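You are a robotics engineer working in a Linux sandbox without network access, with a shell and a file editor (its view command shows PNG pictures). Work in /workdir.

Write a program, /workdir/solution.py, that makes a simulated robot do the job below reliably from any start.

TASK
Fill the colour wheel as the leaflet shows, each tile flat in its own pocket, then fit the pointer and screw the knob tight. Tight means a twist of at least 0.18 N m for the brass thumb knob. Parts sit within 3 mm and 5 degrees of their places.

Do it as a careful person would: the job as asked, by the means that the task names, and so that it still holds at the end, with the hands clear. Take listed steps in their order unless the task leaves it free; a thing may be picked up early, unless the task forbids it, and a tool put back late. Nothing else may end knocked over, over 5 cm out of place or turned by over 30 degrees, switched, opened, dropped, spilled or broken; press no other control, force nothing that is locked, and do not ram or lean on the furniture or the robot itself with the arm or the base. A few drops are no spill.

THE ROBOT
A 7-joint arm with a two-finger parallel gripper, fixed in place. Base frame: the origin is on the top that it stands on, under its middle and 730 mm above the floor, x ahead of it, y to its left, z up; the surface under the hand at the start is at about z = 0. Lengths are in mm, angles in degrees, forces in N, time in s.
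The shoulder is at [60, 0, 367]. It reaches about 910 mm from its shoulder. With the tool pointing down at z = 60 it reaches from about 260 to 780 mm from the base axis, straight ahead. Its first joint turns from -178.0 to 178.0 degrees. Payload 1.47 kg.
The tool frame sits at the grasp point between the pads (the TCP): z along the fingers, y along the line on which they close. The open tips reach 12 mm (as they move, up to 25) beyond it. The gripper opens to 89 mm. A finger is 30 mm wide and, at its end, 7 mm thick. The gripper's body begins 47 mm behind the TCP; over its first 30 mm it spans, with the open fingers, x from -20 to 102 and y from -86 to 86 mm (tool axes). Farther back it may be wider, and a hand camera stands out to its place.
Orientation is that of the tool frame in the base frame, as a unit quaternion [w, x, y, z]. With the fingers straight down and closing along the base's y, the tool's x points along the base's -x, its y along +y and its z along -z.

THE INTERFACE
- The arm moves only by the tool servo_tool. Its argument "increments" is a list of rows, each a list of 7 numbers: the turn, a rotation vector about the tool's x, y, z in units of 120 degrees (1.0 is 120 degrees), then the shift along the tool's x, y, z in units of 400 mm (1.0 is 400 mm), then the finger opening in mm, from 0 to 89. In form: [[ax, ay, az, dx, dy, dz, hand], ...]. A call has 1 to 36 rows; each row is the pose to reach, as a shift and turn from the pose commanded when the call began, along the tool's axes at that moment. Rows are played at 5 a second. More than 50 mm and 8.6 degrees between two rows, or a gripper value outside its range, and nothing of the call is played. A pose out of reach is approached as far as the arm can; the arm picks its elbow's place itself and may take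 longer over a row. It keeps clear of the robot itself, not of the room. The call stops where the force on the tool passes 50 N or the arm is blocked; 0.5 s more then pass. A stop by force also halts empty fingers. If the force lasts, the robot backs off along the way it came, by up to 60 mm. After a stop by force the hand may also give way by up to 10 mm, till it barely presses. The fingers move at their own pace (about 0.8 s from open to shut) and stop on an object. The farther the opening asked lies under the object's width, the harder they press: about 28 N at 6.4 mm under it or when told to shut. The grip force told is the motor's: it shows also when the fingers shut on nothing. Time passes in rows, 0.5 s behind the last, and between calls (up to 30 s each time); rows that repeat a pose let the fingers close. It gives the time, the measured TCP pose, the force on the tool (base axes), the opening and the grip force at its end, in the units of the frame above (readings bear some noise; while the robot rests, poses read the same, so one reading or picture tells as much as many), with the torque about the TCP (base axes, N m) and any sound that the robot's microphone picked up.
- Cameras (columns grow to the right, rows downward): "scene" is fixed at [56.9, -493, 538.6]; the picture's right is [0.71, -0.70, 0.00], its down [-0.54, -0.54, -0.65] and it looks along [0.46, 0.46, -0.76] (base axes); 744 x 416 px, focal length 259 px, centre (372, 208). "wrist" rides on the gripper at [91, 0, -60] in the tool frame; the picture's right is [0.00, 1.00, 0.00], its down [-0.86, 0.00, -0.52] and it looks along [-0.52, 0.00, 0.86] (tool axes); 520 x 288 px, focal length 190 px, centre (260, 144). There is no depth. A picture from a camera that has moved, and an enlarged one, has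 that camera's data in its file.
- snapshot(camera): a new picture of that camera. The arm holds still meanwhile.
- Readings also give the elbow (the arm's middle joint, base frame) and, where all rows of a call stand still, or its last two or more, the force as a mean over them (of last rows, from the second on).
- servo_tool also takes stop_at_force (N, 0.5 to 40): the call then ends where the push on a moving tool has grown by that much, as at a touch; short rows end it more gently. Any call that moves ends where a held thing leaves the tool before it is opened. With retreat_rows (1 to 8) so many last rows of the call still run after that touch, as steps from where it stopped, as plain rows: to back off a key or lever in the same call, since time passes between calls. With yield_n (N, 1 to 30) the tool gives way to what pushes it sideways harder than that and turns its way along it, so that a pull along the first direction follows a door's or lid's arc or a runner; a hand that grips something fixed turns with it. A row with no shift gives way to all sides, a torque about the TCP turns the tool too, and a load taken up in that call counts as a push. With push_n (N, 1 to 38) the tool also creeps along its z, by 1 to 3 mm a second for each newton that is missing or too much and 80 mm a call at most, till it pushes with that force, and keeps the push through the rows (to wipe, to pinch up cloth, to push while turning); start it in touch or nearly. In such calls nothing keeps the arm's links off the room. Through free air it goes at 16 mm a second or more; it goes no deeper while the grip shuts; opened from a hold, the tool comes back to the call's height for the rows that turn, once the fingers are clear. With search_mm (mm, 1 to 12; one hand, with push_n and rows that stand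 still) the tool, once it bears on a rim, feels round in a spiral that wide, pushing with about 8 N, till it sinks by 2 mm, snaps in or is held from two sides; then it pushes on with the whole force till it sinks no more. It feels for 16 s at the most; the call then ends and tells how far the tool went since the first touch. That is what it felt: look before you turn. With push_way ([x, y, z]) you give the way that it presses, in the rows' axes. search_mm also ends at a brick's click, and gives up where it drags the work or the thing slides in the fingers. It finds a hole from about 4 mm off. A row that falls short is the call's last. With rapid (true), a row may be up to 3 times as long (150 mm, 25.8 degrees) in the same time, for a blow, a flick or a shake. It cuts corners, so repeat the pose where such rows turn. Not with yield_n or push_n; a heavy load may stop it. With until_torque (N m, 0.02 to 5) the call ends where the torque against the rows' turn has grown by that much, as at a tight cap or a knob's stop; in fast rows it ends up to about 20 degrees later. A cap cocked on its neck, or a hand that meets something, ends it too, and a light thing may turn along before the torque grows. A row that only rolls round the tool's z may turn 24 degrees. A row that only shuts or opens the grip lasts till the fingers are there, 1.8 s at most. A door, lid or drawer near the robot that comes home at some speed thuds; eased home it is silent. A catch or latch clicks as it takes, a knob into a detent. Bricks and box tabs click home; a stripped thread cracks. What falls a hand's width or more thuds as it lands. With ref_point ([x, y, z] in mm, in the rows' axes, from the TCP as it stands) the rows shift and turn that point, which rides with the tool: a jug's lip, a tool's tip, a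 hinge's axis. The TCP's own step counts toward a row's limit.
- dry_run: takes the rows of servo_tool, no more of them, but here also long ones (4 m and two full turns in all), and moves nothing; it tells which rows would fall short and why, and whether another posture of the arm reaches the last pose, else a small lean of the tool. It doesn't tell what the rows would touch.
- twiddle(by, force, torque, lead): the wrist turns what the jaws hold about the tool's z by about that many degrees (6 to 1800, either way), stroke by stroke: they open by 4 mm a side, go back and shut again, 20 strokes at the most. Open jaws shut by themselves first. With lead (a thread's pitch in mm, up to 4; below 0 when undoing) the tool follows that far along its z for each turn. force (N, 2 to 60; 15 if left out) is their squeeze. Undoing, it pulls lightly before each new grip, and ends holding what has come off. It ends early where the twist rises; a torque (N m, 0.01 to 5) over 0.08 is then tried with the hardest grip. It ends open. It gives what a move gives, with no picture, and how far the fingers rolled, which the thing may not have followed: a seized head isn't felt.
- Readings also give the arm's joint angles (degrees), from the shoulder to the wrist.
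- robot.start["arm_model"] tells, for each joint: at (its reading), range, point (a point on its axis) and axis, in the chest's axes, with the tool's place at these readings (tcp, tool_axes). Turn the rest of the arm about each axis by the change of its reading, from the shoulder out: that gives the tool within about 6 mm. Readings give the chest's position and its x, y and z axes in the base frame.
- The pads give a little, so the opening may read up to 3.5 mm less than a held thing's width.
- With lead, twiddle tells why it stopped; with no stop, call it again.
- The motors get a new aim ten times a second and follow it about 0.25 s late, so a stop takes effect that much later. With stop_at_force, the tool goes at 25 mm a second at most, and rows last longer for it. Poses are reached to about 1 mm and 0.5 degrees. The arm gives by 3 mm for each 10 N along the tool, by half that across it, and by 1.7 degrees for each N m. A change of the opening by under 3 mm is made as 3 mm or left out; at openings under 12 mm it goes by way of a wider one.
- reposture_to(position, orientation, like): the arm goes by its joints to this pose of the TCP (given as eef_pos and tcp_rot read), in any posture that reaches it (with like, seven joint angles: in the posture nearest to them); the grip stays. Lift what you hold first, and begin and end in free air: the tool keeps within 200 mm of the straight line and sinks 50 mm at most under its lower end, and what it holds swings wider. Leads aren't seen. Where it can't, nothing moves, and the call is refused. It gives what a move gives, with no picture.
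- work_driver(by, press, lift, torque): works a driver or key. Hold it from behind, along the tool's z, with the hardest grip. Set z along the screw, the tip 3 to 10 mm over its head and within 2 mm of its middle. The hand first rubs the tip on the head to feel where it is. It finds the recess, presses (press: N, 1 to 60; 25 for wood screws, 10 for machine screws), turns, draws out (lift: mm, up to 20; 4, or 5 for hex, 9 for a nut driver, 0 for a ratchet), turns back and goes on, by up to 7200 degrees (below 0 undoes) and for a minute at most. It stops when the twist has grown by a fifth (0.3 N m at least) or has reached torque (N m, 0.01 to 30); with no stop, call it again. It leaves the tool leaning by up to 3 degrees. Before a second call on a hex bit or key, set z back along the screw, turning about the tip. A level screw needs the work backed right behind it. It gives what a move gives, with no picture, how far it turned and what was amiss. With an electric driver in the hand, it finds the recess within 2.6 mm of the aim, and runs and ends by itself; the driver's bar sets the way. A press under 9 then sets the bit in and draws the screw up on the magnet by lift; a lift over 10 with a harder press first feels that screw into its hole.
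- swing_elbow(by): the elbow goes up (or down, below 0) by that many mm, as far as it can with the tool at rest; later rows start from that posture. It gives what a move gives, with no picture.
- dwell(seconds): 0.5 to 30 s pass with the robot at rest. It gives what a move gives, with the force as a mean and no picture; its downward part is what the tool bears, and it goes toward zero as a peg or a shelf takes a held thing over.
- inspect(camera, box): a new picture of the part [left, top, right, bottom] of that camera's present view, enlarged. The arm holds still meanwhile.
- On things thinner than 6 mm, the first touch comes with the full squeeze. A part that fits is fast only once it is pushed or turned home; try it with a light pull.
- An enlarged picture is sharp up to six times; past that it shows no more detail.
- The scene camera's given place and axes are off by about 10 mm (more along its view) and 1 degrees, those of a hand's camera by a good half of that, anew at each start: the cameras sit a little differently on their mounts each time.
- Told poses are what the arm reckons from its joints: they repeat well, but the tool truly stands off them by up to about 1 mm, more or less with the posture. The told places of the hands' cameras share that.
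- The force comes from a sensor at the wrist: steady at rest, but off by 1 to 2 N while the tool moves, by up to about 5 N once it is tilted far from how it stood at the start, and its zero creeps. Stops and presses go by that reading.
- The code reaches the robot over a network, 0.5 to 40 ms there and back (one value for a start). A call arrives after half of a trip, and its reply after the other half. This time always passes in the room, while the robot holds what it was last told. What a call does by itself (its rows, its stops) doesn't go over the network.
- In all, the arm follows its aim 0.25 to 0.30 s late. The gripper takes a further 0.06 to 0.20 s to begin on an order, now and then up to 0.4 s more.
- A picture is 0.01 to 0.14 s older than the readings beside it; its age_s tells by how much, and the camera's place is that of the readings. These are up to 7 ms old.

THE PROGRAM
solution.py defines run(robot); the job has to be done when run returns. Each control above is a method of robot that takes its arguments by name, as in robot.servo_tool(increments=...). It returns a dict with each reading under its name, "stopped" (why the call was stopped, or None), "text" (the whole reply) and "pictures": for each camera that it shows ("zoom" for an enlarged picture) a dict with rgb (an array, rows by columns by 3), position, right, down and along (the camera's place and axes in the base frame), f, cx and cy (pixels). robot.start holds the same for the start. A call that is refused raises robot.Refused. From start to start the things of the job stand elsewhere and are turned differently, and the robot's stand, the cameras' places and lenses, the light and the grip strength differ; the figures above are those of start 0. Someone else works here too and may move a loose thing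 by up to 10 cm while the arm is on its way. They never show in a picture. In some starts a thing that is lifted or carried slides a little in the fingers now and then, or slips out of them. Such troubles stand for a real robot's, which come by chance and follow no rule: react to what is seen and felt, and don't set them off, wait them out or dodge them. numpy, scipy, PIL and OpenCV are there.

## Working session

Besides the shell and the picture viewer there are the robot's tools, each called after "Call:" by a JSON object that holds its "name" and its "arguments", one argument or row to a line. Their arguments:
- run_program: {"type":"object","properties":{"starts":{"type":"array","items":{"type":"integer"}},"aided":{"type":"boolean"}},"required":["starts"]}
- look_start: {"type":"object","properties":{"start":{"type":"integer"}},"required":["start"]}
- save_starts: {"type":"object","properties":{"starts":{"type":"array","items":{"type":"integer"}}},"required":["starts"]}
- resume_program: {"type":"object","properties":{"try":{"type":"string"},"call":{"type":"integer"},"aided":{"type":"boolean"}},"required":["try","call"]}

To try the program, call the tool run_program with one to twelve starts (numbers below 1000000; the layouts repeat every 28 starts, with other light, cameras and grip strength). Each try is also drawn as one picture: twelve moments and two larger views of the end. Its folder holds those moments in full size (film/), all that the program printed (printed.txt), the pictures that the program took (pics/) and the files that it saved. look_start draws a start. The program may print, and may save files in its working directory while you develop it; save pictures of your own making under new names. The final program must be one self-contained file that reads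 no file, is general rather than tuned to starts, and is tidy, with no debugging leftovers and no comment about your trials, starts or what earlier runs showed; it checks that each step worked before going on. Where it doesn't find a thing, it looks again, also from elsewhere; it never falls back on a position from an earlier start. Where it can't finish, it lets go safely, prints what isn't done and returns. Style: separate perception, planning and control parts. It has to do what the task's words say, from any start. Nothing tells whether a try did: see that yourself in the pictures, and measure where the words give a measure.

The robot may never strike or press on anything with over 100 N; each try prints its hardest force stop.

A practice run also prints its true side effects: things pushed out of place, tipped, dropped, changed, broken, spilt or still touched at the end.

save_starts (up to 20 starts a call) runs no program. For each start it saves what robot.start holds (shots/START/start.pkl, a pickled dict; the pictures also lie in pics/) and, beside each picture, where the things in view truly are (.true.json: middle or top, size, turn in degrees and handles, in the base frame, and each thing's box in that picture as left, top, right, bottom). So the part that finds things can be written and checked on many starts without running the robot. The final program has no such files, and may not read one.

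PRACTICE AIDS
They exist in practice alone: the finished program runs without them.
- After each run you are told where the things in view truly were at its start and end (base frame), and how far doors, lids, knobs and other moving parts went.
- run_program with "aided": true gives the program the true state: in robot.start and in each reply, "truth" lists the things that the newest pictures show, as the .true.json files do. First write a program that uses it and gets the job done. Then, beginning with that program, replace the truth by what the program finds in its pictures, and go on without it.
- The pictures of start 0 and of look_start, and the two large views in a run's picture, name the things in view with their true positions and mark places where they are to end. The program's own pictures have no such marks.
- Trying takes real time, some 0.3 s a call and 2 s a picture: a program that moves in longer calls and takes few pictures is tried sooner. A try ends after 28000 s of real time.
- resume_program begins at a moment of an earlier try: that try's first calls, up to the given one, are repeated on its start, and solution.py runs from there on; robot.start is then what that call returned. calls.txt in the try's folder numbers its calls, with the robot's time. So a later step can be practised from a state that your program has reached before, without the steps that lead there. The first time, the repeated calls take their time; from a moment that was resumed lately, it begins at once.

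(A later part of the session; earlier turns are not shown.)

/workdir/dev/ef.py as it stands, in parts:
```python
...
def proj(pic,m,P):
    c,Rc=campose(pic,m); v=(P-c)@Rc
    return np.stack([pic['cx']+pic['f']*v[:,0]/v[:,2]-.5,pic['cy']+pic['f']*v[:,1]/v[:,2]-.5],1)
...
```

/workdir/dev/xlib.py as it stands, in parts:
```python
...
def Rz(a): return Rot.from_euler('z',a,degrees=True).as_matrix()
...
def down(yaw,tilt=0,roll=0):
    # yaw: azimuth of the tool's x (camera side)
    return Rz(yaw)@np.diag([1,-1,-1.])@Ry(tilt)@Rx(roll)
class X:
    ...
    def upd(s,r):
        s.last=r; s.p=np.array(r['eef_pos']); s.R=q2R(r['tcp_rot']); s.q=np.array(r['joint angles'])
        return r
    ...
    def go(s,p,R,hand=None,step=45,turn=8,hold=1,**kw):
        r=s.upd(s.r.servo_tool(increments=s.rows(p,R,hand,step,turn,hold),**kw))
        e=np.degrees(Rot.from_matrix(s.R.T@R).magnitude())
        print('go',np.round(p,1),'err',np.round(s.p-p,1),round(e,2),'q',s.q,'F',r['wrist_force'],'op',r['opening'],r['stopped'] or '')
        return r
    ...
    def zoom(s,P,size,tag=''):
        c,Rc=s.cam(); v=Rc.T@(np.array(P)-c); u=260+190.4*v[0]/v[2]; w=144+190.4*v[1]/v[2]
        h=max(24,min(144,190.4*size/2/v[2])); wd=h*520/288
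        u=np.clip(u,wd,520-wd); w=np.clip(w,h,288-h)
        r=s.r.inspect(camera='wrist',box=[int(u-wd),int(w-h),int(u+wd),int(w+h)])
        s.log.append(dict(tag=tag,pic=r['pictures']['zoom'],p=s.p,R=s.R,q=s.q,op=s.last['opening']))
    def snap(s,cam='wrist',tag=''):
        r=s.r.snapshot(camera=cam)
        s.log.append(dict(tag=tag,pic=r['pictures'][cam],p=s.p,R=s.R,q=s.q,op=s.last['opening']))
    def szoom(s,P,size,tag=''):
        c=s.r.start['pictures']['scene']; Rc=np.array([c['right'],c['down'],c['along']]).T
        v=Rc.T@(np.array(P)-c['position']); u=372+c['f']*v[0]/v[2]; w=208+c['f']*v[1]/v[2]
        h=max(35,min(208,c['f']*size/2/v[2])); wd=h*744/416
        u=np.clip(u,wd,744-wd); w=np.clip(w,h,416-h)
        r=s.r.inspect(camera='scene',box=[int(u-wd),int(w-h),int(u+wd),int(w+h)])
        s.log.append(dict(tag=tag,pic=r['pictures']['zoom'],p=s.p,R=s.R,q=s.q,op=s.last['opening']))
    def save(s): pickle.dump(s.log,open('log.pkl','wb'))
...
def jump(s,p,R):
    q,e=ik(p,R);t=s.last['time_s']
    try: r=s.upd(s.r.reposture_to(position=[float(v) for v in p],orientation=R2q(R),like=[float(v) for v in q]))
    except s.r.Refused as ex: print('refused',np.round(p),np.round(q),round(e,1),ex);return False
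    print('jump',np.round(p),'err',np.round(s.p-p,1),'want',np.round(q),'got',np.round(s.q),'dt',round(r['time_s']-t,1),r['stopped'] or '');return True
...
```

View /workdir/dev/a.png

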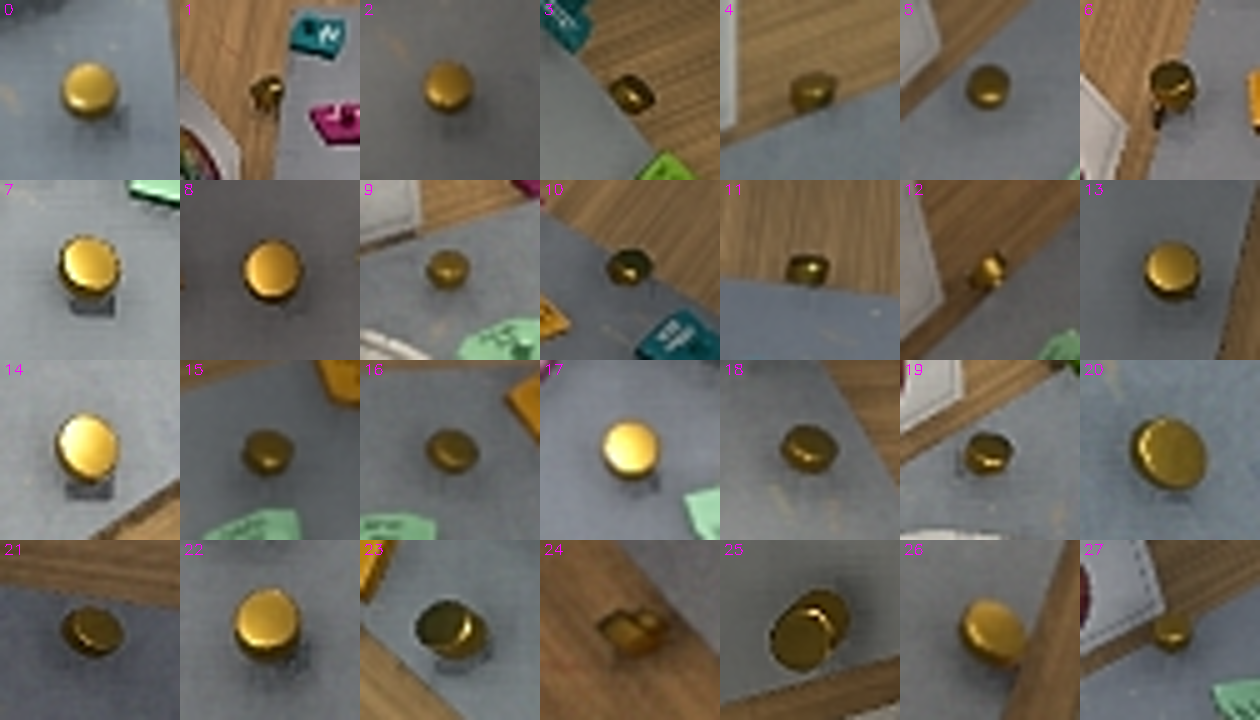

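```bash
cd /workdir; cat dev/xlib.py - > solution.py <<'E'
KN={443:(492,-210),30:(500,15),477:(483,16),448:(489,-107),462:(429,-546),170:(314,-288)}
def run(robot):
    x=X(robot)
    K=np.array([*KN[int(x.p[0])],15])
    x.jump([400,K[1],300],down(-60))
    for yaw,d,h in ((-90,-70,110),(-90,0,70),(-150,10,70),(-30,0,70)):
        x.go(K+Rz(yaw)@[d,0,h],down(yaw)); x.zoom(K,80,'knob')
    if K[1]<-500:
        x.go(K+[0,0,70],down(-90,-0)); 
        x.go(K+[0,30,55],down(-90,-30)); x.zoom(K,80,'knob')
    x.save()
E
sed -i 's/^        print(.go.,/        if r["stopped"] or np.linalg.norm(s.p-p)>3: print("go",/' solution.py
```

```text
(no output)
```

Call:
{"name": "run_program", "arguments": {
  "starts": [1,6,12,24,11,20]
}}

```text
start 1: the program ran to its end; ended at 12 s after 9 calls; force stops 0; side effects: none; picture: runs/010_start1/film.png
truly, at the start (base frame, mm): colour wheel base middle [310.0, 55.0, 51.0], turned -90.0 degrees; yellow tile middle [177.0, 361.0, 25.0], turned -162.0 degrees; yellow orange tile middle [355.0, -236.0, 25.0], turned -97.0 degrees; orange tile middle [90.0, 410.0, 13.0], turned 134.0 degrees; red orange tile middle [355.0, 440.0, 25.0], turned -90.0 degrees; red tile middle [271.0, 250.0, 25.0], turned -88.0 degrees; red violet tile middle [428.0, -177.0, 25.0], turned -173.0 degrees; violet tile middle [122.0, 254.0, 21.0], turned -47.0 degrees; blue violet tile middle [355.0, 533.0, 13.0], turned -9.0 degrees; blue tile middle [271.0, 347.0, 25.0], turned -76.0 degrees; blue green tile middle [458.0, -316.0, 25.0], turned 82.0 degrees; green tile middle [188.0, -331.0, 25.0], turned -99.0 degrees; yellow green tile middle [283.0, -398.0, 21.0], turned -115.0 degrees; yellow tint tile middle [267.0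, -235.0, 25.0], turned -103.0 degrees; orange tint tile middle [350.0, 250.0, 25.0], turned -103.0 degrees; red tint tile middle [184.0, -235.0, 25.0], turned -90.0 degrees
truly, at the end (base frame, mm): colour wheel base middle [310.0, 55.0, 51.0], turned -90.0 degrees; yellow tile middle [177.0, 361.0, 25.0], turned -162.0 degrees; yellow orange tile middle [355.0, -236.0, 25.0], turned -97.0 degrees; orange tile middle [90.0, 410.0, 13.0], turned 134.0 degrees; red orange tile middle [355.0, 440.0, 25.0], turned -90.0 degrees; red tile middle [271.0, 250.0, 25.0], turned -88.0 degrees; red violet tile middle [428.0, -177.0, 25.0], turned -173.0 degrees; violet tile middle [122.0, 254.0, 21.0], turned -47.0 degrees; blue violet tile middle [355.0, 533.0, 13.0], turned -9.0 degrees; blue tile middle [271.0, 347.0, 25.0], turned -76.0 degrees; blue green tile middle [458.0, -316.0, 25.0], turned 82.0 degrees; green tile middle [188.0, -331.0, 25.0], turned -99.0 degrees; yellow green tile middle [283.0, -398.0, 21.0], turned -115.0 degrees; yellow tint tile middle [267.0, -235.0, 25.0], turned -103.0 degrees; orange tint tile middle [350.0, 250.0, 25.0], turned -103.0 degrees; red tint tile middle [184.0, -235.0, 25.0], turned -90.0 degrees
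jump [ 400 -210  300] err [0.1 0.  0. ] want [-32. -12.  -0. 134.  -0.  58.  28.] got [-31. -11.  -1. 134.  -0.  58.  28.] dt 2.7

start 6: the program ran to its end; ended at 13 s after 9 calls; force stops 0; side effects: none; picture: runs/010_start6/film.png
truly, at the start (base frame, mm): colour wheel base middle [310.0, 255.0, 51.0], turned -90.0 degrees; yellow tile middle [103.0, 665.0, 18.0], turned -151.0 degrees; yellow orange tile middle [407.0, 19.0, 25.0], turned 30.0 degrees; orange tile middle [155.0, 574.0, 25.0], turned -64.0 degrees; red orange tile middle [262.0, 739.0, 13.0], turned 36.0 degrees; red tile middle [271.0, 450.0, 25.0], turned -88.0 degrees; red violet tile middle [271.0, 62.0, 25.0], turned -76.0 degrees; violet tile middle [125.0, 249.0, 21.0], turned 79.0 degrees; blue violet tile middle [364.0, 707.0, 21.0], turned -17.0 degrees; blue tile middle [271.0, 547.0, 25.0], turned -76.0 degrees; blue green tile middle [271.0, -131.0, 25.0], turned -98.0 degrees; green tile middle [188.0, -131.0, 25.0], turned -99.0 degrees; yellow green tile middle [365.0, -142.0, 25.0], turned 2.0 degrees; yellow tint tile middle [266.0, -35.0, 25.0], turned -103.0 degrees; orange tint tile middle [350.0, 450.0, 25.0], turned -103.0 degrees; red tint tile middle [184.0, -35.0, 25.0], turned -90.0 degrees
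truly, at the end (base frame, mm): colour wheel base middle [310.0, 255.0, 51.0], turned -90.0 degrees; yellow tile middle [103.0, 665.0, 18.0], turned -151.0 degrees; yellow orange tile middle [407.0, 19.0, 25.0], turned 30.0 degrees; orange tile middle [155.0, 574.0, 25.0], turned -64.0 degrees; red orange tile middle [262.0, 739.0, 13.0], turned 36.0 degrees; red tile middle [271.0, 450.0, 25.0], turned -88.0 degrees; red violet tile middle [271.0, 62.0, 25.0], turned -76.0 degrees; violet tile middle [125.0, 249.0, 21.0], turned 79.0 degrees; blue violet tile middle [364.0, 707.0, 21.0], turned -17.0 degrees; blue tile middle [271.0, 547.0, 25.0], turned -76.0 degrees; blue green tile middle [271.0, -131.0, 25.0], turned -98.0 degrees; green tile middle [188.0, -131.0, 25.0], turned -99.0 degrees; yellow green tile middle [365.0, -142.0, 25.0], turned 2.0 degrees; yellow tint tile middle [266.0, -35.0, 25.0], turned -103.0 degrees; orange tint tile middle [350.0, 450.0, 25.0], turned -103.0 degrees; red tint tile middle [184.0, -35.0, 25.0], turned -90.0 degrees
jump [400  15 300] err [ 0.2 -0.1 -0.1] want [  3. -24.  -0. 145.  -0.  59.  63.] got [  3. -24.  -1. 145.  -0.  59.  63.] dt 3.7

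start 12: the program ran to its end; ended at 14 s after 9 calls; force stops 0; side effects: none; picture: runs/010_start12/film.png
truly, at the start (base frame, mm): colour wheel base middle [310.0, 255.0, 51.0], turned -90.0 degrees; yellow tile middle [103.0, 346.0, 13.0], turned 27.0 degrees; yellow orange tile middle [456.0, -118.0, 25.0], turned -117.0 degrees; orange tile middle [91.0, 598.0, 13.0], turned -67.0 degrees; red orange tile middle [305.0, 732.0, 13.0], turned -70.0 degrees; red tile middle [271.0, 450.0, 25.0], turned -88.0 degrees; red violet tile middle [271.0, 62.0, 25.0], turned -76.0 degrees; violet tile middle [88.0, 475.0, 13.0], turned -178.0 degrees; blue violet tile middle [271.0, 641.0, 25.0], turned -87.0 degrees; blue tile middle [271.0, 547.0, 25.0], turned -76.0 degrees; blue green tile middle [368.0, -159.0, 25.0], turned -64.0 degrees; green tile middle [188.0, -131.0, 25.0], turned -99.0 degrees; yellow green tile middle [363.0, -49.0, 25.0], turned -149.0 degrees; yellow tint tile middle [266.0, -35.0, 25.0], turned -103.0 degrees; orange tint tile middle [350.0, 450.0, 25.0], turned -103.0 degrees; red tint tile middle [184.0, -35.0, 25.0], turned -90.0 degrees
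truly, at the end (base frame, mm): colour wheel base middle [310.0, 255.0, 51.0], turned -90.0 degrees; yellow tile middle [103.0, 346.0, 13.0], turned 27.0 degrees; yellow orange tile middle [456.0, -118.0, 25.0], turned -117.0 degrees; orange tile middle [91.0, 598.0, 13.0], turned -67.0 degrees; red orange tile middle [305.0, 732.0, 13.0], turned -70.0 degrees; red tile middle [271.0, 450.0, 25.0], turned -88.0 degrees; red violet tile middle [271.0, 62.0, 25.0], turned -76.0 degrees; violet tile middle [88.0, 475.0, 13.0], turned -178.0 degrees; blue violet tile middle [271.0, 641.0, 25.0], turned -87.0 degrees; blue tile middle [271.0, 547.0, 25.0], turned -76.0 degrees; blue green tile middle [368.0, -159.0, 25.0], turned -64.0 degrees; green tile middle [188.0, -131.0, 25.0], turned -99.0 degrees; yellow green tile middle [363.0, -49.0, 25.0], turned -149.0 degrees; yellow tint tile middle [266.0, -35.0, 25.0], turned -103.0 degrees; orange tint tile middle [350.0, 450.0, 25.0], turned -103.0 degrees; red tint tile middle [184.0, -35.0, 25.0], turned -90.0 degrees
jump [400  16 300] err [ 0.4 -0.1  0.1] want [  3. -24.  -0. 145.  -0.  59.  63.] got [  2. -24.   0. 144.   0.  59.  62.] dt 5.0

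start 24: the program ran to its end; ended at 14 s after 9 calls; force stops 0; side effects: none; picture: runs/010_start24/film.png
truly, at the start (base frame, mm): colour wheel base middle [310.0, 255.0, 51.0], turned -90.0 degrees; yellow tile middle [124.0, 339.0, 21.0], turned 90.0 degrees; yellow orange tile middle [425.0, -86.0, 25.0], turned -95.0 degrees; orange tile middle [193.0, 605.0, 25.0], turned 9.0 degrees; red orange tile middle [344.0, 575.0, 25.0], turned -94.0 degrees; red tile middle [271.0, 450.0, 25.0], turned -88.0 degrees; red violet tile middle [271.0, 62.0, 25.0], turned -76.0 degrees; violet tile middle [88.0, 528.0, 13.0], turned 52.0 degrees; blue violet tile middle [271.0, 641.0, 25.0], turned -87.0 degrees; blue tile middle [271.0, 547.0, 25.0], turned -76.0 degrees; blue green tile middle [271.0, -131.0, 25.0], turned -98.0 degrees; green tile middle [188.0, -131.0, 25.0], turned -99.0 degrees; yellow green tile middle [356.0, -118.0, 25.0], turned 83.0 degrees; yellow tint tile middle [266.0, -35.0, 25.0], turned -103.0 degrees; orange tint tile middle [350.0, 450.0, 25.0], turned -103.0 degrees; red tint tile middle [184.0, -35.0, 25.0], turned -90.0 degrees
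truly, at the end (base frame, mm): colour wheel base middle [310.0, 255.0, 51.0], turned -90.0 degrees; yellow tile middle [124.0, 339.0, 21.0], turned 90.0 degrees; yellow orange tile middle [425.0, -86.0, 25.0], turned -95.0 degrees; orange tile middle [193.0, 605.0, 25.0], turned 9.0 degrees; red orange tile middle [344.0, 575.0, 25.0], turned -94.0 degrees; red tile middle [271.0, 450.0, 25.0], turned -88.0 degrees; red violet tile middle [271.0, 62.0, 25.0], turned -76.0 degrees; violet tile middle [88.0, 528.0, 13.0], turned 52.0 degrees; blue violet tile middle [271.0, 641.0, 25.0], turned -87.0 degrees; blue tile middle [271.0, 547.0, 25.0], turned -76.0 degrees; blue green tile middle [271.0, -131.0, 25.0], turned -98.0 degrees; green tile middle [188.0, -131.0, 25.0], turned -99.0 degrees; yellow green tile middle [356.0, -118.0, 25.0], turned 83.0 degrees; yellow tint tile middle [266.0, -35.0, 25.0], turned -103.0 degrees; orange tint tile middle [350.0, 450.0, 25.0], turned -103.0 degrees; red tint tile middle [184.0, -35.0, 25.0], turned -90.0 degrees
jump [ 400 -107  300] err [-0.1 -0.4  0.1] want [-17. -20.  -0. 142.  -0.  58.  43.] got [-17. -20.  -0. 142.  -0.  58.  43.] dt 4.4

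start 11: the program ran to its end; ended at 13 s after 9 calls; force stops 0; side effects: none; picture: runs/010_start11/film.png
truly, at the start (base frame, mm): colour wheel base middle [310.0, 155.0, 51.0], turned -90.0 degrees; yellow tile middle [88.0, 322.0, 13.0], turned 110.0 degrees; yellow orange tile middle [450.0, -74.0, 25.0], turned -137.0 degrees; orange tile middle [189.0, 437.0, 25.0], turned 21.0 degrees; red orange tile middle [279.0, 636.0, 13.0], turned -67.0 degrees; red tile middle [419.0, 601.0, 23.0], turned 16.0 degrees; red violet tile middle [271.0, -38.0, 25.0], turned -76.0 degrees; violet tile middle [96.0, 498.0, 13.0], turned 139.0 degrees; blue violet tile middle [297.0, 539.0, 25.0], turned -11.0 degrees; blue tile middle [273.0, 456.0, 25.0], turned 67.0 degrees; blue green tile middle [355.0, -166.0, 25.0], turned -30.0 degrees; green tile middle [188.0, -231.0, 25.0], turned -99.0 degrees; yellow green tile middle [500.0, -174.0, 20.0], turned 128.0 degrees; yellow tint tile middle [266.0, -135.0, 25.0], turned -103.0 degrees; orange tint tile middle [350.0, 350.0, 25.0], turned -103.0 degrees; red tint tile middle [184.0, -135.0, 25.0], turned -90.0 degrees
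truly, at the end (base frame, mm): colour wheel base middle [310.0, 155.0, 51.0], turned -90.0 degrees; yellow tile middle [88.0, 322.0, 13.0], turned 110.0 degrees; yellow orange tile middle [450.0, -74.0, 25.0], turned -137.0 degrees; orange tile middle [189.0, 437.0, 25.0], turned 21.0 degrees; red orange tile middle [279.0, 636.0, 13.0], turned -67.0 degrees; red tile middle [419.0, 601.0, 23.0], turned 16.0 degrees; red violet tile middle [271.0, -38.0, 25.0], turned -76.0 degrees; violet tile middle [96.0, 498.0, 13.0], turned 139.0 degrees; blue violet tile middle [297.0, 539.0, 25.0], turned -11.0 degrees; blue tile middle [273.0, 456.0, 25.0], turned 67.0 degrees; blue green tile middle [355.0, -166.0, 25.0], turned -30.0 degrees; green tile middle [188.0, -231.0, 25.0], turned -99.0 degrees; yellow green tile middle [500.0, -174.0, 20.0], turned 128.0 degrees; yellow tint tile middle [266.0, -135.0, 25.0], turned -103.0 degrees; orange tint tile middle [350.0, 350.0, 25.0], turned -103.0 degrees; red tint tile middle [184.0, -135.0, 25.0], turned -90.0 degrees
jump [ 400 -288  300] err [-0.1  0.1 -0.4] want [-40.  -3.  -0. 125.  -0.  58.  20.] got [-32.  -3.  -8. 125.  -1.  58.  20.] dt 3.4

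start 20: the program ran to its end; ended at 17 s after 12 calls; force stops 0; side effects: none; picture: runs/010_start20/film.png
truly, at the start (base frame, mm): colour wheel base middle [310.0, -345.0, 51.0], turned -90.0 degrees; yellow tile middle [180.0, 37.0, 25.0], turned 67.0 degrees; yellow orange tile middle [492.0, -650.0, 23.0], turned -10.0 degrees; orange tile middle [191.0, -159.0, 25.0], turned -18.0 degrees; red orange tile middle [361.0, 18.0, 25.0], turned 177.0 degrees; red tile middle [271.0, -150.0, 25.0], turned -88.0 degrees; red violet tile middle [363.0, -659.0, 25.0], turned -81.0 degrees; violet tile middle [115.0, -349.0, 20.0], turned -179.0 degrees; blue violet tile middle [264.0, 127.0, 17.0], turned -108.0 degrees; blue tile middle [271.0, -53.0, 25.0], turned -76.0 degrees; blue green tile middle [283.0, -769.0, 25.0], turned 117.0 degrees; green tile middle [188.0, -731.0, 25.0], turned -99.0 degrees; yellow green tile middle [404.0, -751.0, 25.0], turned 60.0 degrees; yellow tint tile middle [267.0, -635.0, 25.0], turned -103.0 degrees; orange tint tile middle [366.0, -121.0, 25.0], turned 122.0 degrees; red tint tile middle [184.0, -635.0, 25.0], turned -90.0 degrees
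truly, at the end (base frame, mm): colour wheel base middle [310.0, -345.0, 51.0], turned -90.0 degrees; yellow tile middle [180.0, 37.0, 25.0], turned 67.0 degrees; yellow orange tile middle [492.0, -650.0, 23.0], turned -10.0 degrees; orange tile middle [191.0, -159.0, 25.0], turned -18.0 degrees; red orange tile middle [361.0, 18.0, 25.0], turned 177.0 degrees; red tile middle [271.0, -150.0, 25.0], turned -88.0 degrees; red violet tile middle [363.0, -659.0, 25.0], turned -81.0 degrees; violet tile middle [115.0, -349.0, 20.0], turned -179.0 degrees; blue violet tile middle [264.0, 127.0, 17.0], turned -108.0 degrees; blue tile middle [271.0, -53.0, 25.0], turned -76.0 degrees; blue green tile middle [283.0, -769.0, 25.0], turned 117.0 degrees; green tile middle [188.0, -731.0, 25.0], turned -99.0 degrees; yellow green tile middle [404.0, -751.0, 25.0], turned 60.0 degrees; yellow tint tile middle [267.0, -635.0, 25.0], turned -103.0 degrees; orange tint tile middle [366.0, -121.0, 25.0], turned 122.0 degrees; red tint tile middle [184.0, -635.0, 25.0], turned -90.0 degrees
jump [ 400 -546  300] err [ 0.3 -0.2  0.5] want [-58.  37.   0.  70.  -0.  73.   2.] got [-59.  37.   2.  70.  -1.  73.   3.] dt 3.7 
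go [ 429 -516   70] err [-0.6 -7.5  3.9] 7.57 q [-59.9  82.3   3.1  25.    8.3  92.2  30. ] F [-0.7, -0.4, 0.4] op 88.8
```

```bash
cd /workdir; python3 - <<'E'
import cv2,glob,numpy as np
rows=[]
for d in sorted(glob.glob('runs/01[0-5]_*')):
    fs=sorted(glob.glob(d+'/pics/*zoom.png'));fs=fs[:3]+fs[-1:]
    r=np.hstack([cv2.imread(f)[20:270,90:430] for f in fs]);cv2.putText(r,d,(3,14),0,.5,(255,0,255));rows.append(r)
cv2.imwrite('dev/a.png',np.vstack(rows))
E
```

```text
(no output)
```

View /workdir/dev/a.png

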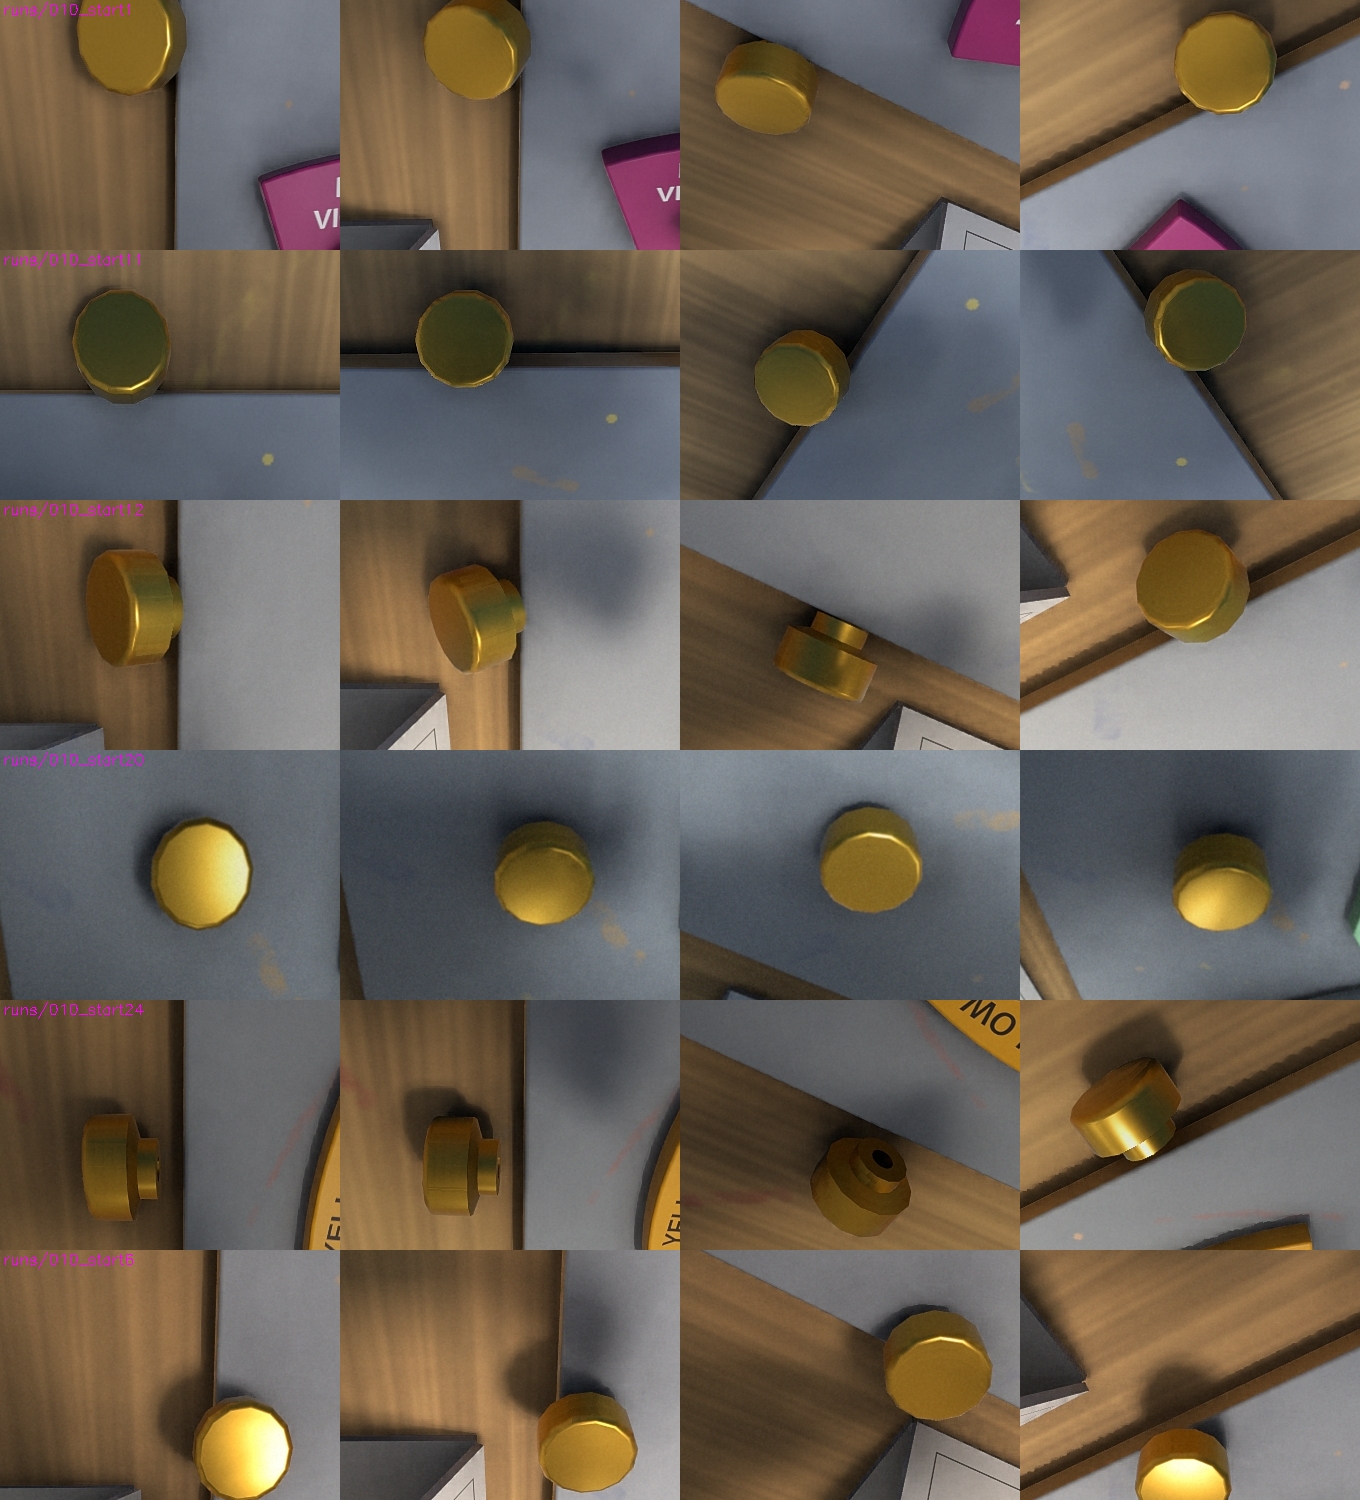

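```bash
cd /workdir
cat > dev/g7.py <<'E'
import sys;sys.path.insert(0,'dev')
from ef import *
import json
# scene camera refined on the true tile places, then hand-picked corners triangulated
def cam(s):
    return pickle.load(open(f'shots/{s}/start.pkl','rb'))['pictures']['scene']
def ray(p,uv):
    R=np.array([p['right'],p['down'],p['along']]).T;d=R@[(uv[0]-p['cx'])/p['f'],(uv[1]-p['cy'])/p['f'],1];return p['position'],d/np.linalg.norm(d)
def tri(obs):
    A=0;b=0
    for s,uv in obs:
        c,d=ray(cam(s),uv);M=np.eye(3)-np.outer(d,d);A=A+M;b=b+M@c
    return np.linalg.solve(A,b)
def onz(s,uv,z):
    c,d=ray(cam(s),uv);return c+d*(z-c[2])/d[2]
print('leaf TL',tri([(3,(315,141)),(6,(86,121)),(10,(336,165)),(12,(271,92)),(19,(328,93))]))
print('leaf TR',tri([(3,(456,105)),(10,(447,87)),(19,(464,43)),(23,(243,185))]))
print('leaf BL',[onz(s,uv,3) for s,uv in [(3,(343,231)),(6,(262,197)),(10,(378,247)),(12,(335,203)),(19,(365,204)),(16,(363,224))]])
print('leaf BR',[onz(s,uv,3) for s,uv in [(3,(454,192)),(6,(296,84)),(10,(456,178)),(19,(468,150)),(16,(492,218))]])
print('plate',[onz(25,uv,100) for uv in [(56,268),(236,224),(207,98),(37,139)]], onz(25,(184,116),110))
print('plate0',[onz(0,uv,100) for uv in [(270,240),(122,336),(70,225),(197,157)]], onz(0,(88,213),110))
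print('plate8',[onz(8,uv,100) for uv in [(275,263),(167,354),(90,262)]])
print('mat',[onz(16,uv,12) for uv in [(305,229),(567,220),(290,355)]])
print('table',[onz(16,uv,0) for uv in [(228,181),(650,168)]],[onz(25,uv,0) for uv in [(522,50),(637,382)]])
print('cup,tape',onz(16,(593,182),0),onz(16,(266,196),0))
E
python3 dev/g7.py
cat dev/xlib.py - > solution.py <<'E'
def run(robot):
    x=X(robot)
    # the hand seen from the side and from the front by the scene camera
    c=robot.start['pictures']['scene']['position']
    for yaw,hand in ((0,89),(0,14),(-90,89),(-90,30),(-90,14)):
        x.jump([c[0],130,260],down(yaw,0)) if hand==89 else None
        x.go([c[0],130,260],down(yaw,0),hand=hand,hold=3); x.szoom(x.p+[0,0,110],330,'hand');x.snap()
    x.jump([400,100,200],down(10))
    x.go([400,100,200],down(10),hand=24,hold=2);x.snap()
    x.go([400,100,200],down(10),hand=45,hold=2);x.snap()
    x.go([400,100,200],down(10),hand=0,hold=2);x.snap()
    x.save()
E
```

```text
leaf TL [679.51 463.31 257.57]
leaf TR [451.85 357.24 448.6 ]
leaf BL [array([516.92, 488.47,   3.  ]), array([529.21, 453.31,   3.  ]), array([538.39, 479.43,   3.  ]), array([514.74, 470.4 ,   3.  ]), array([515.59, 471.84,   3.  ]), array([499.95, 509.78,   3.  ])]
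leaf BR [array([517.88,  71.32,   3.  ]), array([531.43,  59.85,   3.  ]), array([511.39,  83.15,   3.  ]), array([499.35,  72.61,   3.  ]), array([504.7 ,  79.27,   3.  ])]
plate [array([ 143.64, -106.8 ,  100.  ]), array([150.39, 244.82, 100.  ]), array([-113.84,  242.88,  100.  ]), array([-117.97, -103.16,  100.  ])] [-81.76 197.45 110.  ]
plate0 [array([ 114.78, -143.28,  100.  ]), array([-143.17, -138.91,  100.  ]), array([-164.64,  187.11,  100.  ]), array([114.3 , 228.88, 100.  ])] [-126.91  184.15  110.  ]
plate8 [array([ 115.4 , -158.91,  100.  ]), array([-141.13, -138.43,  100.  ]), array([-151.73,  189.66,  100.  ])]
mat [array([483.5 , 695.15,  12.  ]), array([ 480.38, -158.09,   12.  ]), array([134.32, 691.19,  12.  ])]
table [array([ 714.12, 1010.15,    0.  ]), array([ 710.83, -614.74,    0.  ])] [array([-108.4 ,  981.08,    0.  ]), array([720.61, 990.6 ,   0.  ])]
cup,tape [ 649.28 -351.44    0.  ] [635.26 853.36   0.  ]
```

Call:
{"name": "run_program", "arguments": {
  "starts": [24],
  "aided": true
}}

```text
start 24: the program ran to its end; ended at 20 s after 24 calls; force stops 0; side effects: none; picture: runs/011_start24/film.png
truly, at the start (base frame, mm): colour wheel base middle [310.0, 255.0, 51.0], turned -90.0 degrees; yellow tile middle [124.0, 339.0, 21.0], turned 90.0 degrees; yellow orange tile middle [425.0, -86.0, 25.0], turned -95.0 degrees; orange tile middle [193.0, 605.0, 25.0], turned 9.0 degrees; red orange tile middle [344.0, 575.0, 25.0], turned -94.0 degrees; red tile middle [271.0, 450.0, 25.0], turned -88.0 degrees; red violet tile middle [271.0, 62.0, 25.0], turned -76.0 degrees; violet tile middle [88.0, 528.0, 13.0], turned 52.0 degrees; blue violet tile middle [271.0, 641.0, 25.0], turned -87.0 degrees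; blue tile middle [271.0, 547.0, 25.0], turned -76.0 degrees; blue green tile middle [271.0, -131.0, 25.0], turned -98.0 degrees; green tile middle [188.0, -131.0, 25.0], turned -99.0 degrees; yellow green tile middle [356.0, -118.0, 25.0], turned 83.0 degrees; yellow tint tile middle [266.0, -35.0, 25.0], turned -103.0 degrees; orange tint tile middle [350.0, 450.0, 25.0], turned -103.0 degrees; red tint tile middle [184.0, -35.0, 25.0], turned -90.0 degrees
truly, at the end (base frame, mm): colour wheel base middle [310.0, 255.0, 51.0], turned -90.0 degrees; yellow tile middle [124.0, 339.0, 21.0], turned 90.0 degrees; yellow orange tile middle [425.0, -86.0, 25.0], turned -95.0 degrees; orange tile middle [193.0, 605.0, 25.0], turned 9.0 degrees; red orange tile middle [344.0, 575.0, 25.0], turned -94.0 degrees; red tile middle [271.0, 450.0, 25.0], turned -88.0 degrees; red violet tile middle [271.0, 62.0, 25.0], turned -76.0 degrees; violet tile middle [88.0, 528.0, 13.0], turned 52.0 degrees; blue violet tile middle [271.0, 641.0, 25.0], turned -87.0 degrees; blue tile middle [271.0, 547.0, 25.0], turned -76.0 degrees; blue green tile middle [271.0, -131.0, 25.0], turned -98.0 degrees; green tile middle [188.0, -131.0, 25.0], turned -99.0 degrees; yellow green tile middle [356.0, -118.0, 25.0], turned 83.0 degrees; yellow tint tile middle [266.0, -35.0, 25.0], turned -103.0 degrees; orange tint tile middle [350.0, 450.0, 25.0], turned -103.0 degrees; red tint tile middle [184.0, -35.0, 25.0], turned -90.0 degrees
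jump [392. 130. 260.] err [0.  0.4 0.1] want [ 21. -17.  -0. 146.  -0.  51.  21.] got [ 21. -17.   1. 146.   0.  51.  21.] dt 4.0 
go [392. 130. 260.] err [ 0.7 -0.5  0.3] 0.26 q [ 2.070e+01 -1.670e+01  6.000e-01  1.458e+02  1.000e-01  5.090e+01
  2.150e+01] F [-0.1, -0.1, 0.0] op 88.8 
go [392. 130. 260.] err [-0.7  0.  -0.3] 0.32 q [ 20.8 -16.8   0.5 145.9   0.5  51.   20.9] F [-0.4, 0.1, 0.0] op 13.6 
jump [392. 130. 260.] err [ 0.4  0.  -0.4] want [ 21. -17.  -0. 146.  -0.  51. 111.] got [ 21. -17.   0. 146.   0.  51. 111.] dt 2.6 
go [392. 130. 260.] err [-0.1 -0.3  0.8] 0.49 q [ 20.9 -16.8   0.7 145.7  -0.2  51.2 111.6] F [0.0, -0.1, -0.1] op 88.8 
go [392. 130. 260.] err [-0.4  0.1 -0.6] 0.32 q [ 20.9 -16.8   0.4 146.    0.5  50.7 110.9] F [0.0, -0.1, -0.1] op 29.6 
go [392. 130. 260.] err [-0.4  0.2  0.2] 0.32 q [ 20.9 -16.9   0.4 145.9   0.5  50.9 110.9] F [0.1, -0.1, -0.1] op 13.6 
jump [400 100 200] err [ 0.  -0.3 -0.8] want [ 16. -10.  -0. 151.  -0.  39.   6.] got [ 20. -10.  -4. 151.  -1.  39.   7.] dt 2.9 
go [400 100 200] err [-0.1 -0.4  0.5] 0.12 q [ 20.3  -9.6  -4.1 150.6  -1.1  39.1   7.1] F [-0.2, 0.1, -0.1] op 23.6 
go [400 100 200] err [0.  1.1 0.3] 0.12 q [ 20.4  -9.5  -3.9 150.5  -1.   39.1   7.3] F [-0.2, 0.2, 0.0] op 44.4 
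go [400 100 200] err [ 0.  -0.2  0.3] 0.34 q [ 20.3  -9.8  -4.1 151.   -0.9  38.5   6.9] F [0.0, 0.0, -0.1] op 0.0
```

```bash
cd /workdir; cat > dev/g8.py <<'E'
import sys;sys.path.insert(0,'dev')
from ef import *
L=pickle.load(open('runs/011_start24/log.pkl','rb'))
ims=[]
for i,ax in ((0,None),(4,1),(8,1)):
    l=L[i];p=l['pic'];R=l['R']
    ax=0 if ax is None else 1
    g=np.arange(-130,130,.6);h=np.arange(-330,50,.6);G,H=np.meshgrid(g,h)
    P=l['p']+G[...,None]*R[:,ax]+H[...,None]*R[:,2]
    uv=proj(p,np.zeros(6),P.reshape(-1,3)).reshape(*G.shape,2).astype('f4')
    im=cv2.remap(p['rgb'],uv[...,0],uv[...,1],cv2.INTER_CUBIC)[...,::-1].copy()
    for a in range(-100,101,50):
        for b in range(-300,51,50): cv2.drawMarker(im,(int((a+130)/.6),int((b+330)/.6)),(0,0,255) if (a,b)!=(0,0) else (0,255,0),0,7)
    ims.append(im)
a=np.hstack(ims)
b=np.hstack([cv2.resize(L[i]['pic']['rgb'][150:,130:390,::-1],(434,230)) for i in (9,10,11)])
cv2.imwrite('dev/a.png',np.vstack([a,b]))
E
python3 dev/g8.py
```

```text
(no output)
```

View /workdir/dev/a.png

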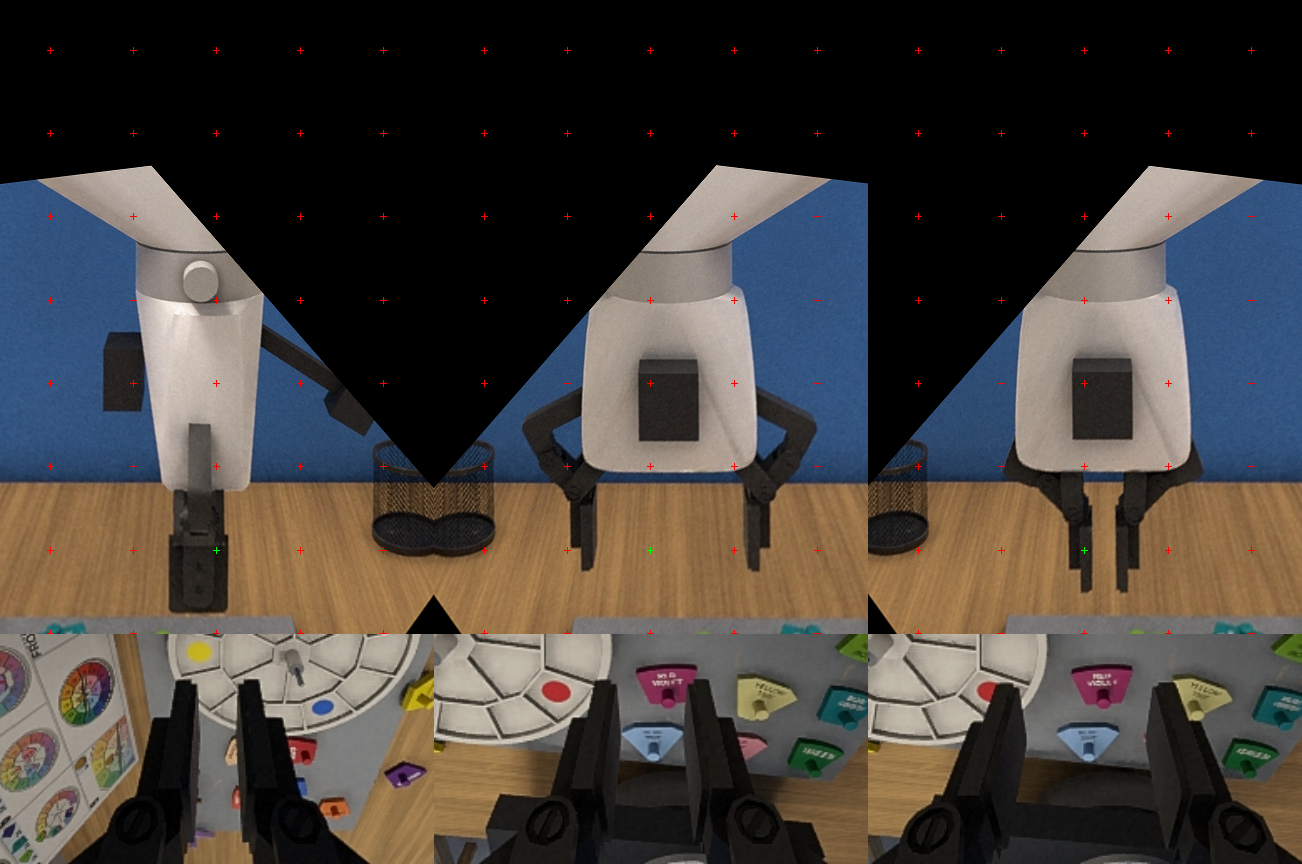

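```bash
cd /workdir
cat dev/xlib.py - > solution.py <<'E'
def run(robot):
    x=X(robot)
    x.jump([400,100,200],down(10))
    cp=np.array([400,100,200.]);cR=down(10)
    m=x.cam();mount=x.mount
    def step(d,n=1,hold=1,**kw):
        nonlocal cp
        dd=cR.T@np.array(d,float)
        rows=[[0,0,0,*map(float,dd*k/n/400),89.] for k in range(1,n+1)];rows+=[rows[-1]]*hold
        r=x.upd(robot.servo_tool(increments=rows,**kw));cp=cp+d
        print(d,n,hold,kw,np.round(x.p-cp,1),np.round(Rot.from_matrix(x.R@cR.T).as_rotvec(degrees=True),1),r['time_s'])
    print(np.round(x.p-cp,1))
    for i in range(3): step([0,0,0])
    for i in range(4): step([.3,0,0])
    for i in range(3): step([0,-.3,0],hold=4)
    step([0,0,-40],2);x.upd(robot.dwell(seconds=1));print(np.round(x.p-cp,1))
    step([0,0,-40],2,0);x.upd(robot.dwell(seconds=1));print(np.round(x.p-cp,1))
    for i in range(3): step([0,0,-5],2,0,stop_at_force=5)
    for i in range(3): step([0,0,20],1);step([0,0,-20],7,0,stop_at_force=5)
    step([0,-300,40],7);print(x.q)
    r=x.upd(robot.swing_elbow(by=200));print(x.q,np.round(x.p-cp,1),r['time_s'],r['text'][-200:])
    step([200,400,0],10);print(x.q)
    r=x.upd(robot.swing_elbow(by=200));print(x.q,np.round(x.p-cp,1),r['time_s'],r['text'][-200:])
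E
```

```text
(no output)
```

Call:
{"name": "run_program", "arguments": {
  "starts": [24],
  "aided": true
}}

```text
start 24: the program ran to its end; ended at 38 s after 28 calls; force stops 0; side effects: wheel leaflet is still touched; picture: runs/012_start24/film.png
truly, at the start (base frame, mm): colour wheel base middle [310.0, 255.0, 51.0], turned -90.0 degrees; yellow tile middle [124.0, 339.0, 21.0], turned 90.0 degrees; yellow orange tile middle [425.0, -86.0, 25.0], turned -95.0 degrees; orange tile middle [193.0, 605.0, 25.0], turned 9.0 degrees; red orange tile middle [344.0, 575.0, 25.0], turned -94.0 degrees; red tile middle [271.0, 450.0, 25.0], turned -88.0 degrees; red violet tile middle [271.0, 62.0, 25.0], turned -76.0 degrees; violet tile middle [88.0, 528.0, 13.0], turned 52.0 degrees; blue violet tile middle [271.0, 641.0, 25.0], turned -87.0 degrees; blue tile middle [271.0, 547.0, 25.0], turned -76.0 degrees; blue green tile middle [271.0, -131.0, 25.0], turned -98.0 degrees; green tile middle [188.0, -131.0, 25.0], turned -99.0 degrees; yellow green tile middle [356.0, -118.0, 25.0], turned 83.0 degrees; yellow tint tile middle [266.0, -35.0, 25.0], turned -103.0 degrees; orange tint tile middle [350.0, 450.0, 25.0], turned -103.0 degrees; red tint tile middle [184.0, -35.0, 25.0], turned -90.0 degrees
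truly, at the end (base frame, mm): colour wheel base middle [356.0, 234.0, 51.0], turned -89.0 degrees; yellow tile middle [124.0, 339.0, 21.0], turned 90.0 degrees; yellow orange tile middle [425.0, -86.0, 25.0], turned -95.0 degrees; orange tile middle [193.0, 605.0, 25.0], turned 9.0 degrees; red orange tile middle [344.0, 575.0, 25.0], turned -94.0 degrees; red tile middle [271.0, 450.0, 25.0], turned -88.0 degrees; red violet tile middle [271.0, 62.0, 25.0], turned -76.0 degrees; violet tile middle [88.0, 528.0, 13.0], turned 52.0 degrees; blue violet tile middle [271.0, 641.0, 25.0], turned -87.0 degrees; blue tile middle [271.0, 547.0, 25.0], turned -76.0 degrees; blue green tile middle [271.0, -131.0, 25.0], turned -98.0 degrees; green tile middle [188.0, -131.0, 25.0], turned -99.0 degrees; yellow green tile middle [356.0, -118.0, 25.0], turned 83.0 degrees; yellow tint tile middle [266.0, -35.0, 25.0], turned -103.0 degrees; orange tint tile middle [350.0, 450.0, 25.0], turned -103.0 degrees; red tint tile middle [184.0, -35.0, 25.0], turned -90.0 degrees
jump [400 100 200] err [-0.2 -0.2 -0.4] want [ 16. -10.  -0. 151.  -0.  39.   6.] got [ 18. -10.  -2. 151.  -0.  39.   7.] dt 3.7 
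[-0.2 -0.2 -0.4]
[0, 0, 0] 1 1 {} [ 0.   0.  -0.1] [ 0.1 -0.1  0.1] 4.6
[0, 0, 0] 1 1 {} [ 0.  -0.1 -0.2] [ 0.  -0.1  0.1] 5.6
[0, 0, 0] 1 1 {} [ 0.  -0.1 -0.2] [ 0.  -0.1  0.1] 6.5
[0.3, 0, 0] 1 1 {} [-0.3 -0.1 -0.2] [ 0.  -0.1  0.1] 7.5
[0.3, 0, 0] 1 1 {} [-0.6 -0.1 -0.1] [ 0.  -0.1  0.1] 8.4
[0.3, 0, 0] 1 1 {} [ 0.3 -0.5  0. ] [ 0.  -0.1  0.1] 9.3
[0.3, 0, 0] 1 1 {} [-0.  -0.4  0. ] [ 0.  -0.1  0.1] 10.3
[0, -0.3, 0] 1 4 {} [-0.  -0.1  0. ] [ 0.  -0.1  0.1] 11.8
[0, -0.3, 0] 1 4 {} [-0.   0.2  0. ] [ 0.  -0.1  0.1] 13.4
[0, -0.3, 0] 1 4 {} [-0.   0.5  0. ] [ 0.  -0.1  0.1] 14.9
[0, 0, -40] 2 1 {} [ 0.1 -0.3 -0.2] [ 0.  -0.1  0.1] 16.0
[ 0.1 -0.2 -0.1]
[0, 0, -40] 2 0 {} [-0.3 -0.7 -0.8] [-0.   0.1 -0. ] 18.5
[-0.2 -0.6 -0.3]
[0, 0, -5] 2 0 {'stop_at_force': 5} [ 0.3 -0.6  0. ] [ 0.  -0.1  0.1] 21.0
[0, 0, -5] 2 0 {'stop_at_force': 5} [-0.1 -0.7  0.1] [0.  0.  0.1] 21.9
[0, 0, -5] 2 0 {'stop_at_force': 5} [ 0.6 -0.1  0.4] [ 0.  -0.1  0.1] 22.8
[0, 0, 20] 1 1 {} [-0.2 -0.2  0. ] [ 0.  -0.1  0.1] 23.8
[0, 0, -20] 7 0 {'stop_at_force': 5} [-0.1 -0.2  0.1] [ 0.  -0.1  0.1] 25.7
[0, 0, 20] 1 1 {} [-0.5 -0.2  0.1] [ 0.  -0.1 -0. ] 26.7
[0, 0, -20] 7 0 {'stop_at_force': 5} [-0.  -0.2 -0.2] [ 0.  -0.1  0.1] 28.6
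[0, 0, 20] 1 1 {} [-0.5 -0.2  0. ] [ 0.  -0.1  0.1] 29.6
[0, 0, -20] 7 0 {'stop_at_force': 5} [-0.  -0.  -0.4] [ 0.  -0.1  0.1] 31.5
[0, -300, 40] 7 1 {} [-0.4 -0.6 -0.3] [ 0.  0. -0.] 33.6
[-10.1   6.8 -20.  144.3   4.8  29.3 -44.2]
[-10.    6.8 -20.  144.4   4.7  29.3 -44. ] [-0.6 -0.  -0.2] 34.5 4.7, 29.3, -44.0]
elbow: [139.0, -31.9, 652.0]
out of reach, approached as far as the arm can: row 1
chest position: [-0.0, -0.1, 367.1]
chest axes: [[1.0, 0.0, 0.0], [0.0, 1.0, 0.0], [0.0, 0.0, 1.0]]
[200, 400, 0] 10 1 {} [-0.4  1.1  0.4] [-0.1 -0.4  0.2] 37.2
[ 22.   33.3  -1.8 102.5   1.2  43.8   9.4]
[ 21.9  33.3  -1.9 102.5   1.2  43.9   9.3] [-0.3 -0.3  0.3] 38.1 5, 1.2, 43.9, 9.3]
elbow: [251.1, 75.2, 583.0]
out of reach, approached as far as the arm can: row 1
chest position: [-0.0, -0.1, 367.1]
chest axes: [[1.0, 0.0, 0.0], [0.0, 1.0, 0.0], [0.0, 0.0, 1.0]]
```

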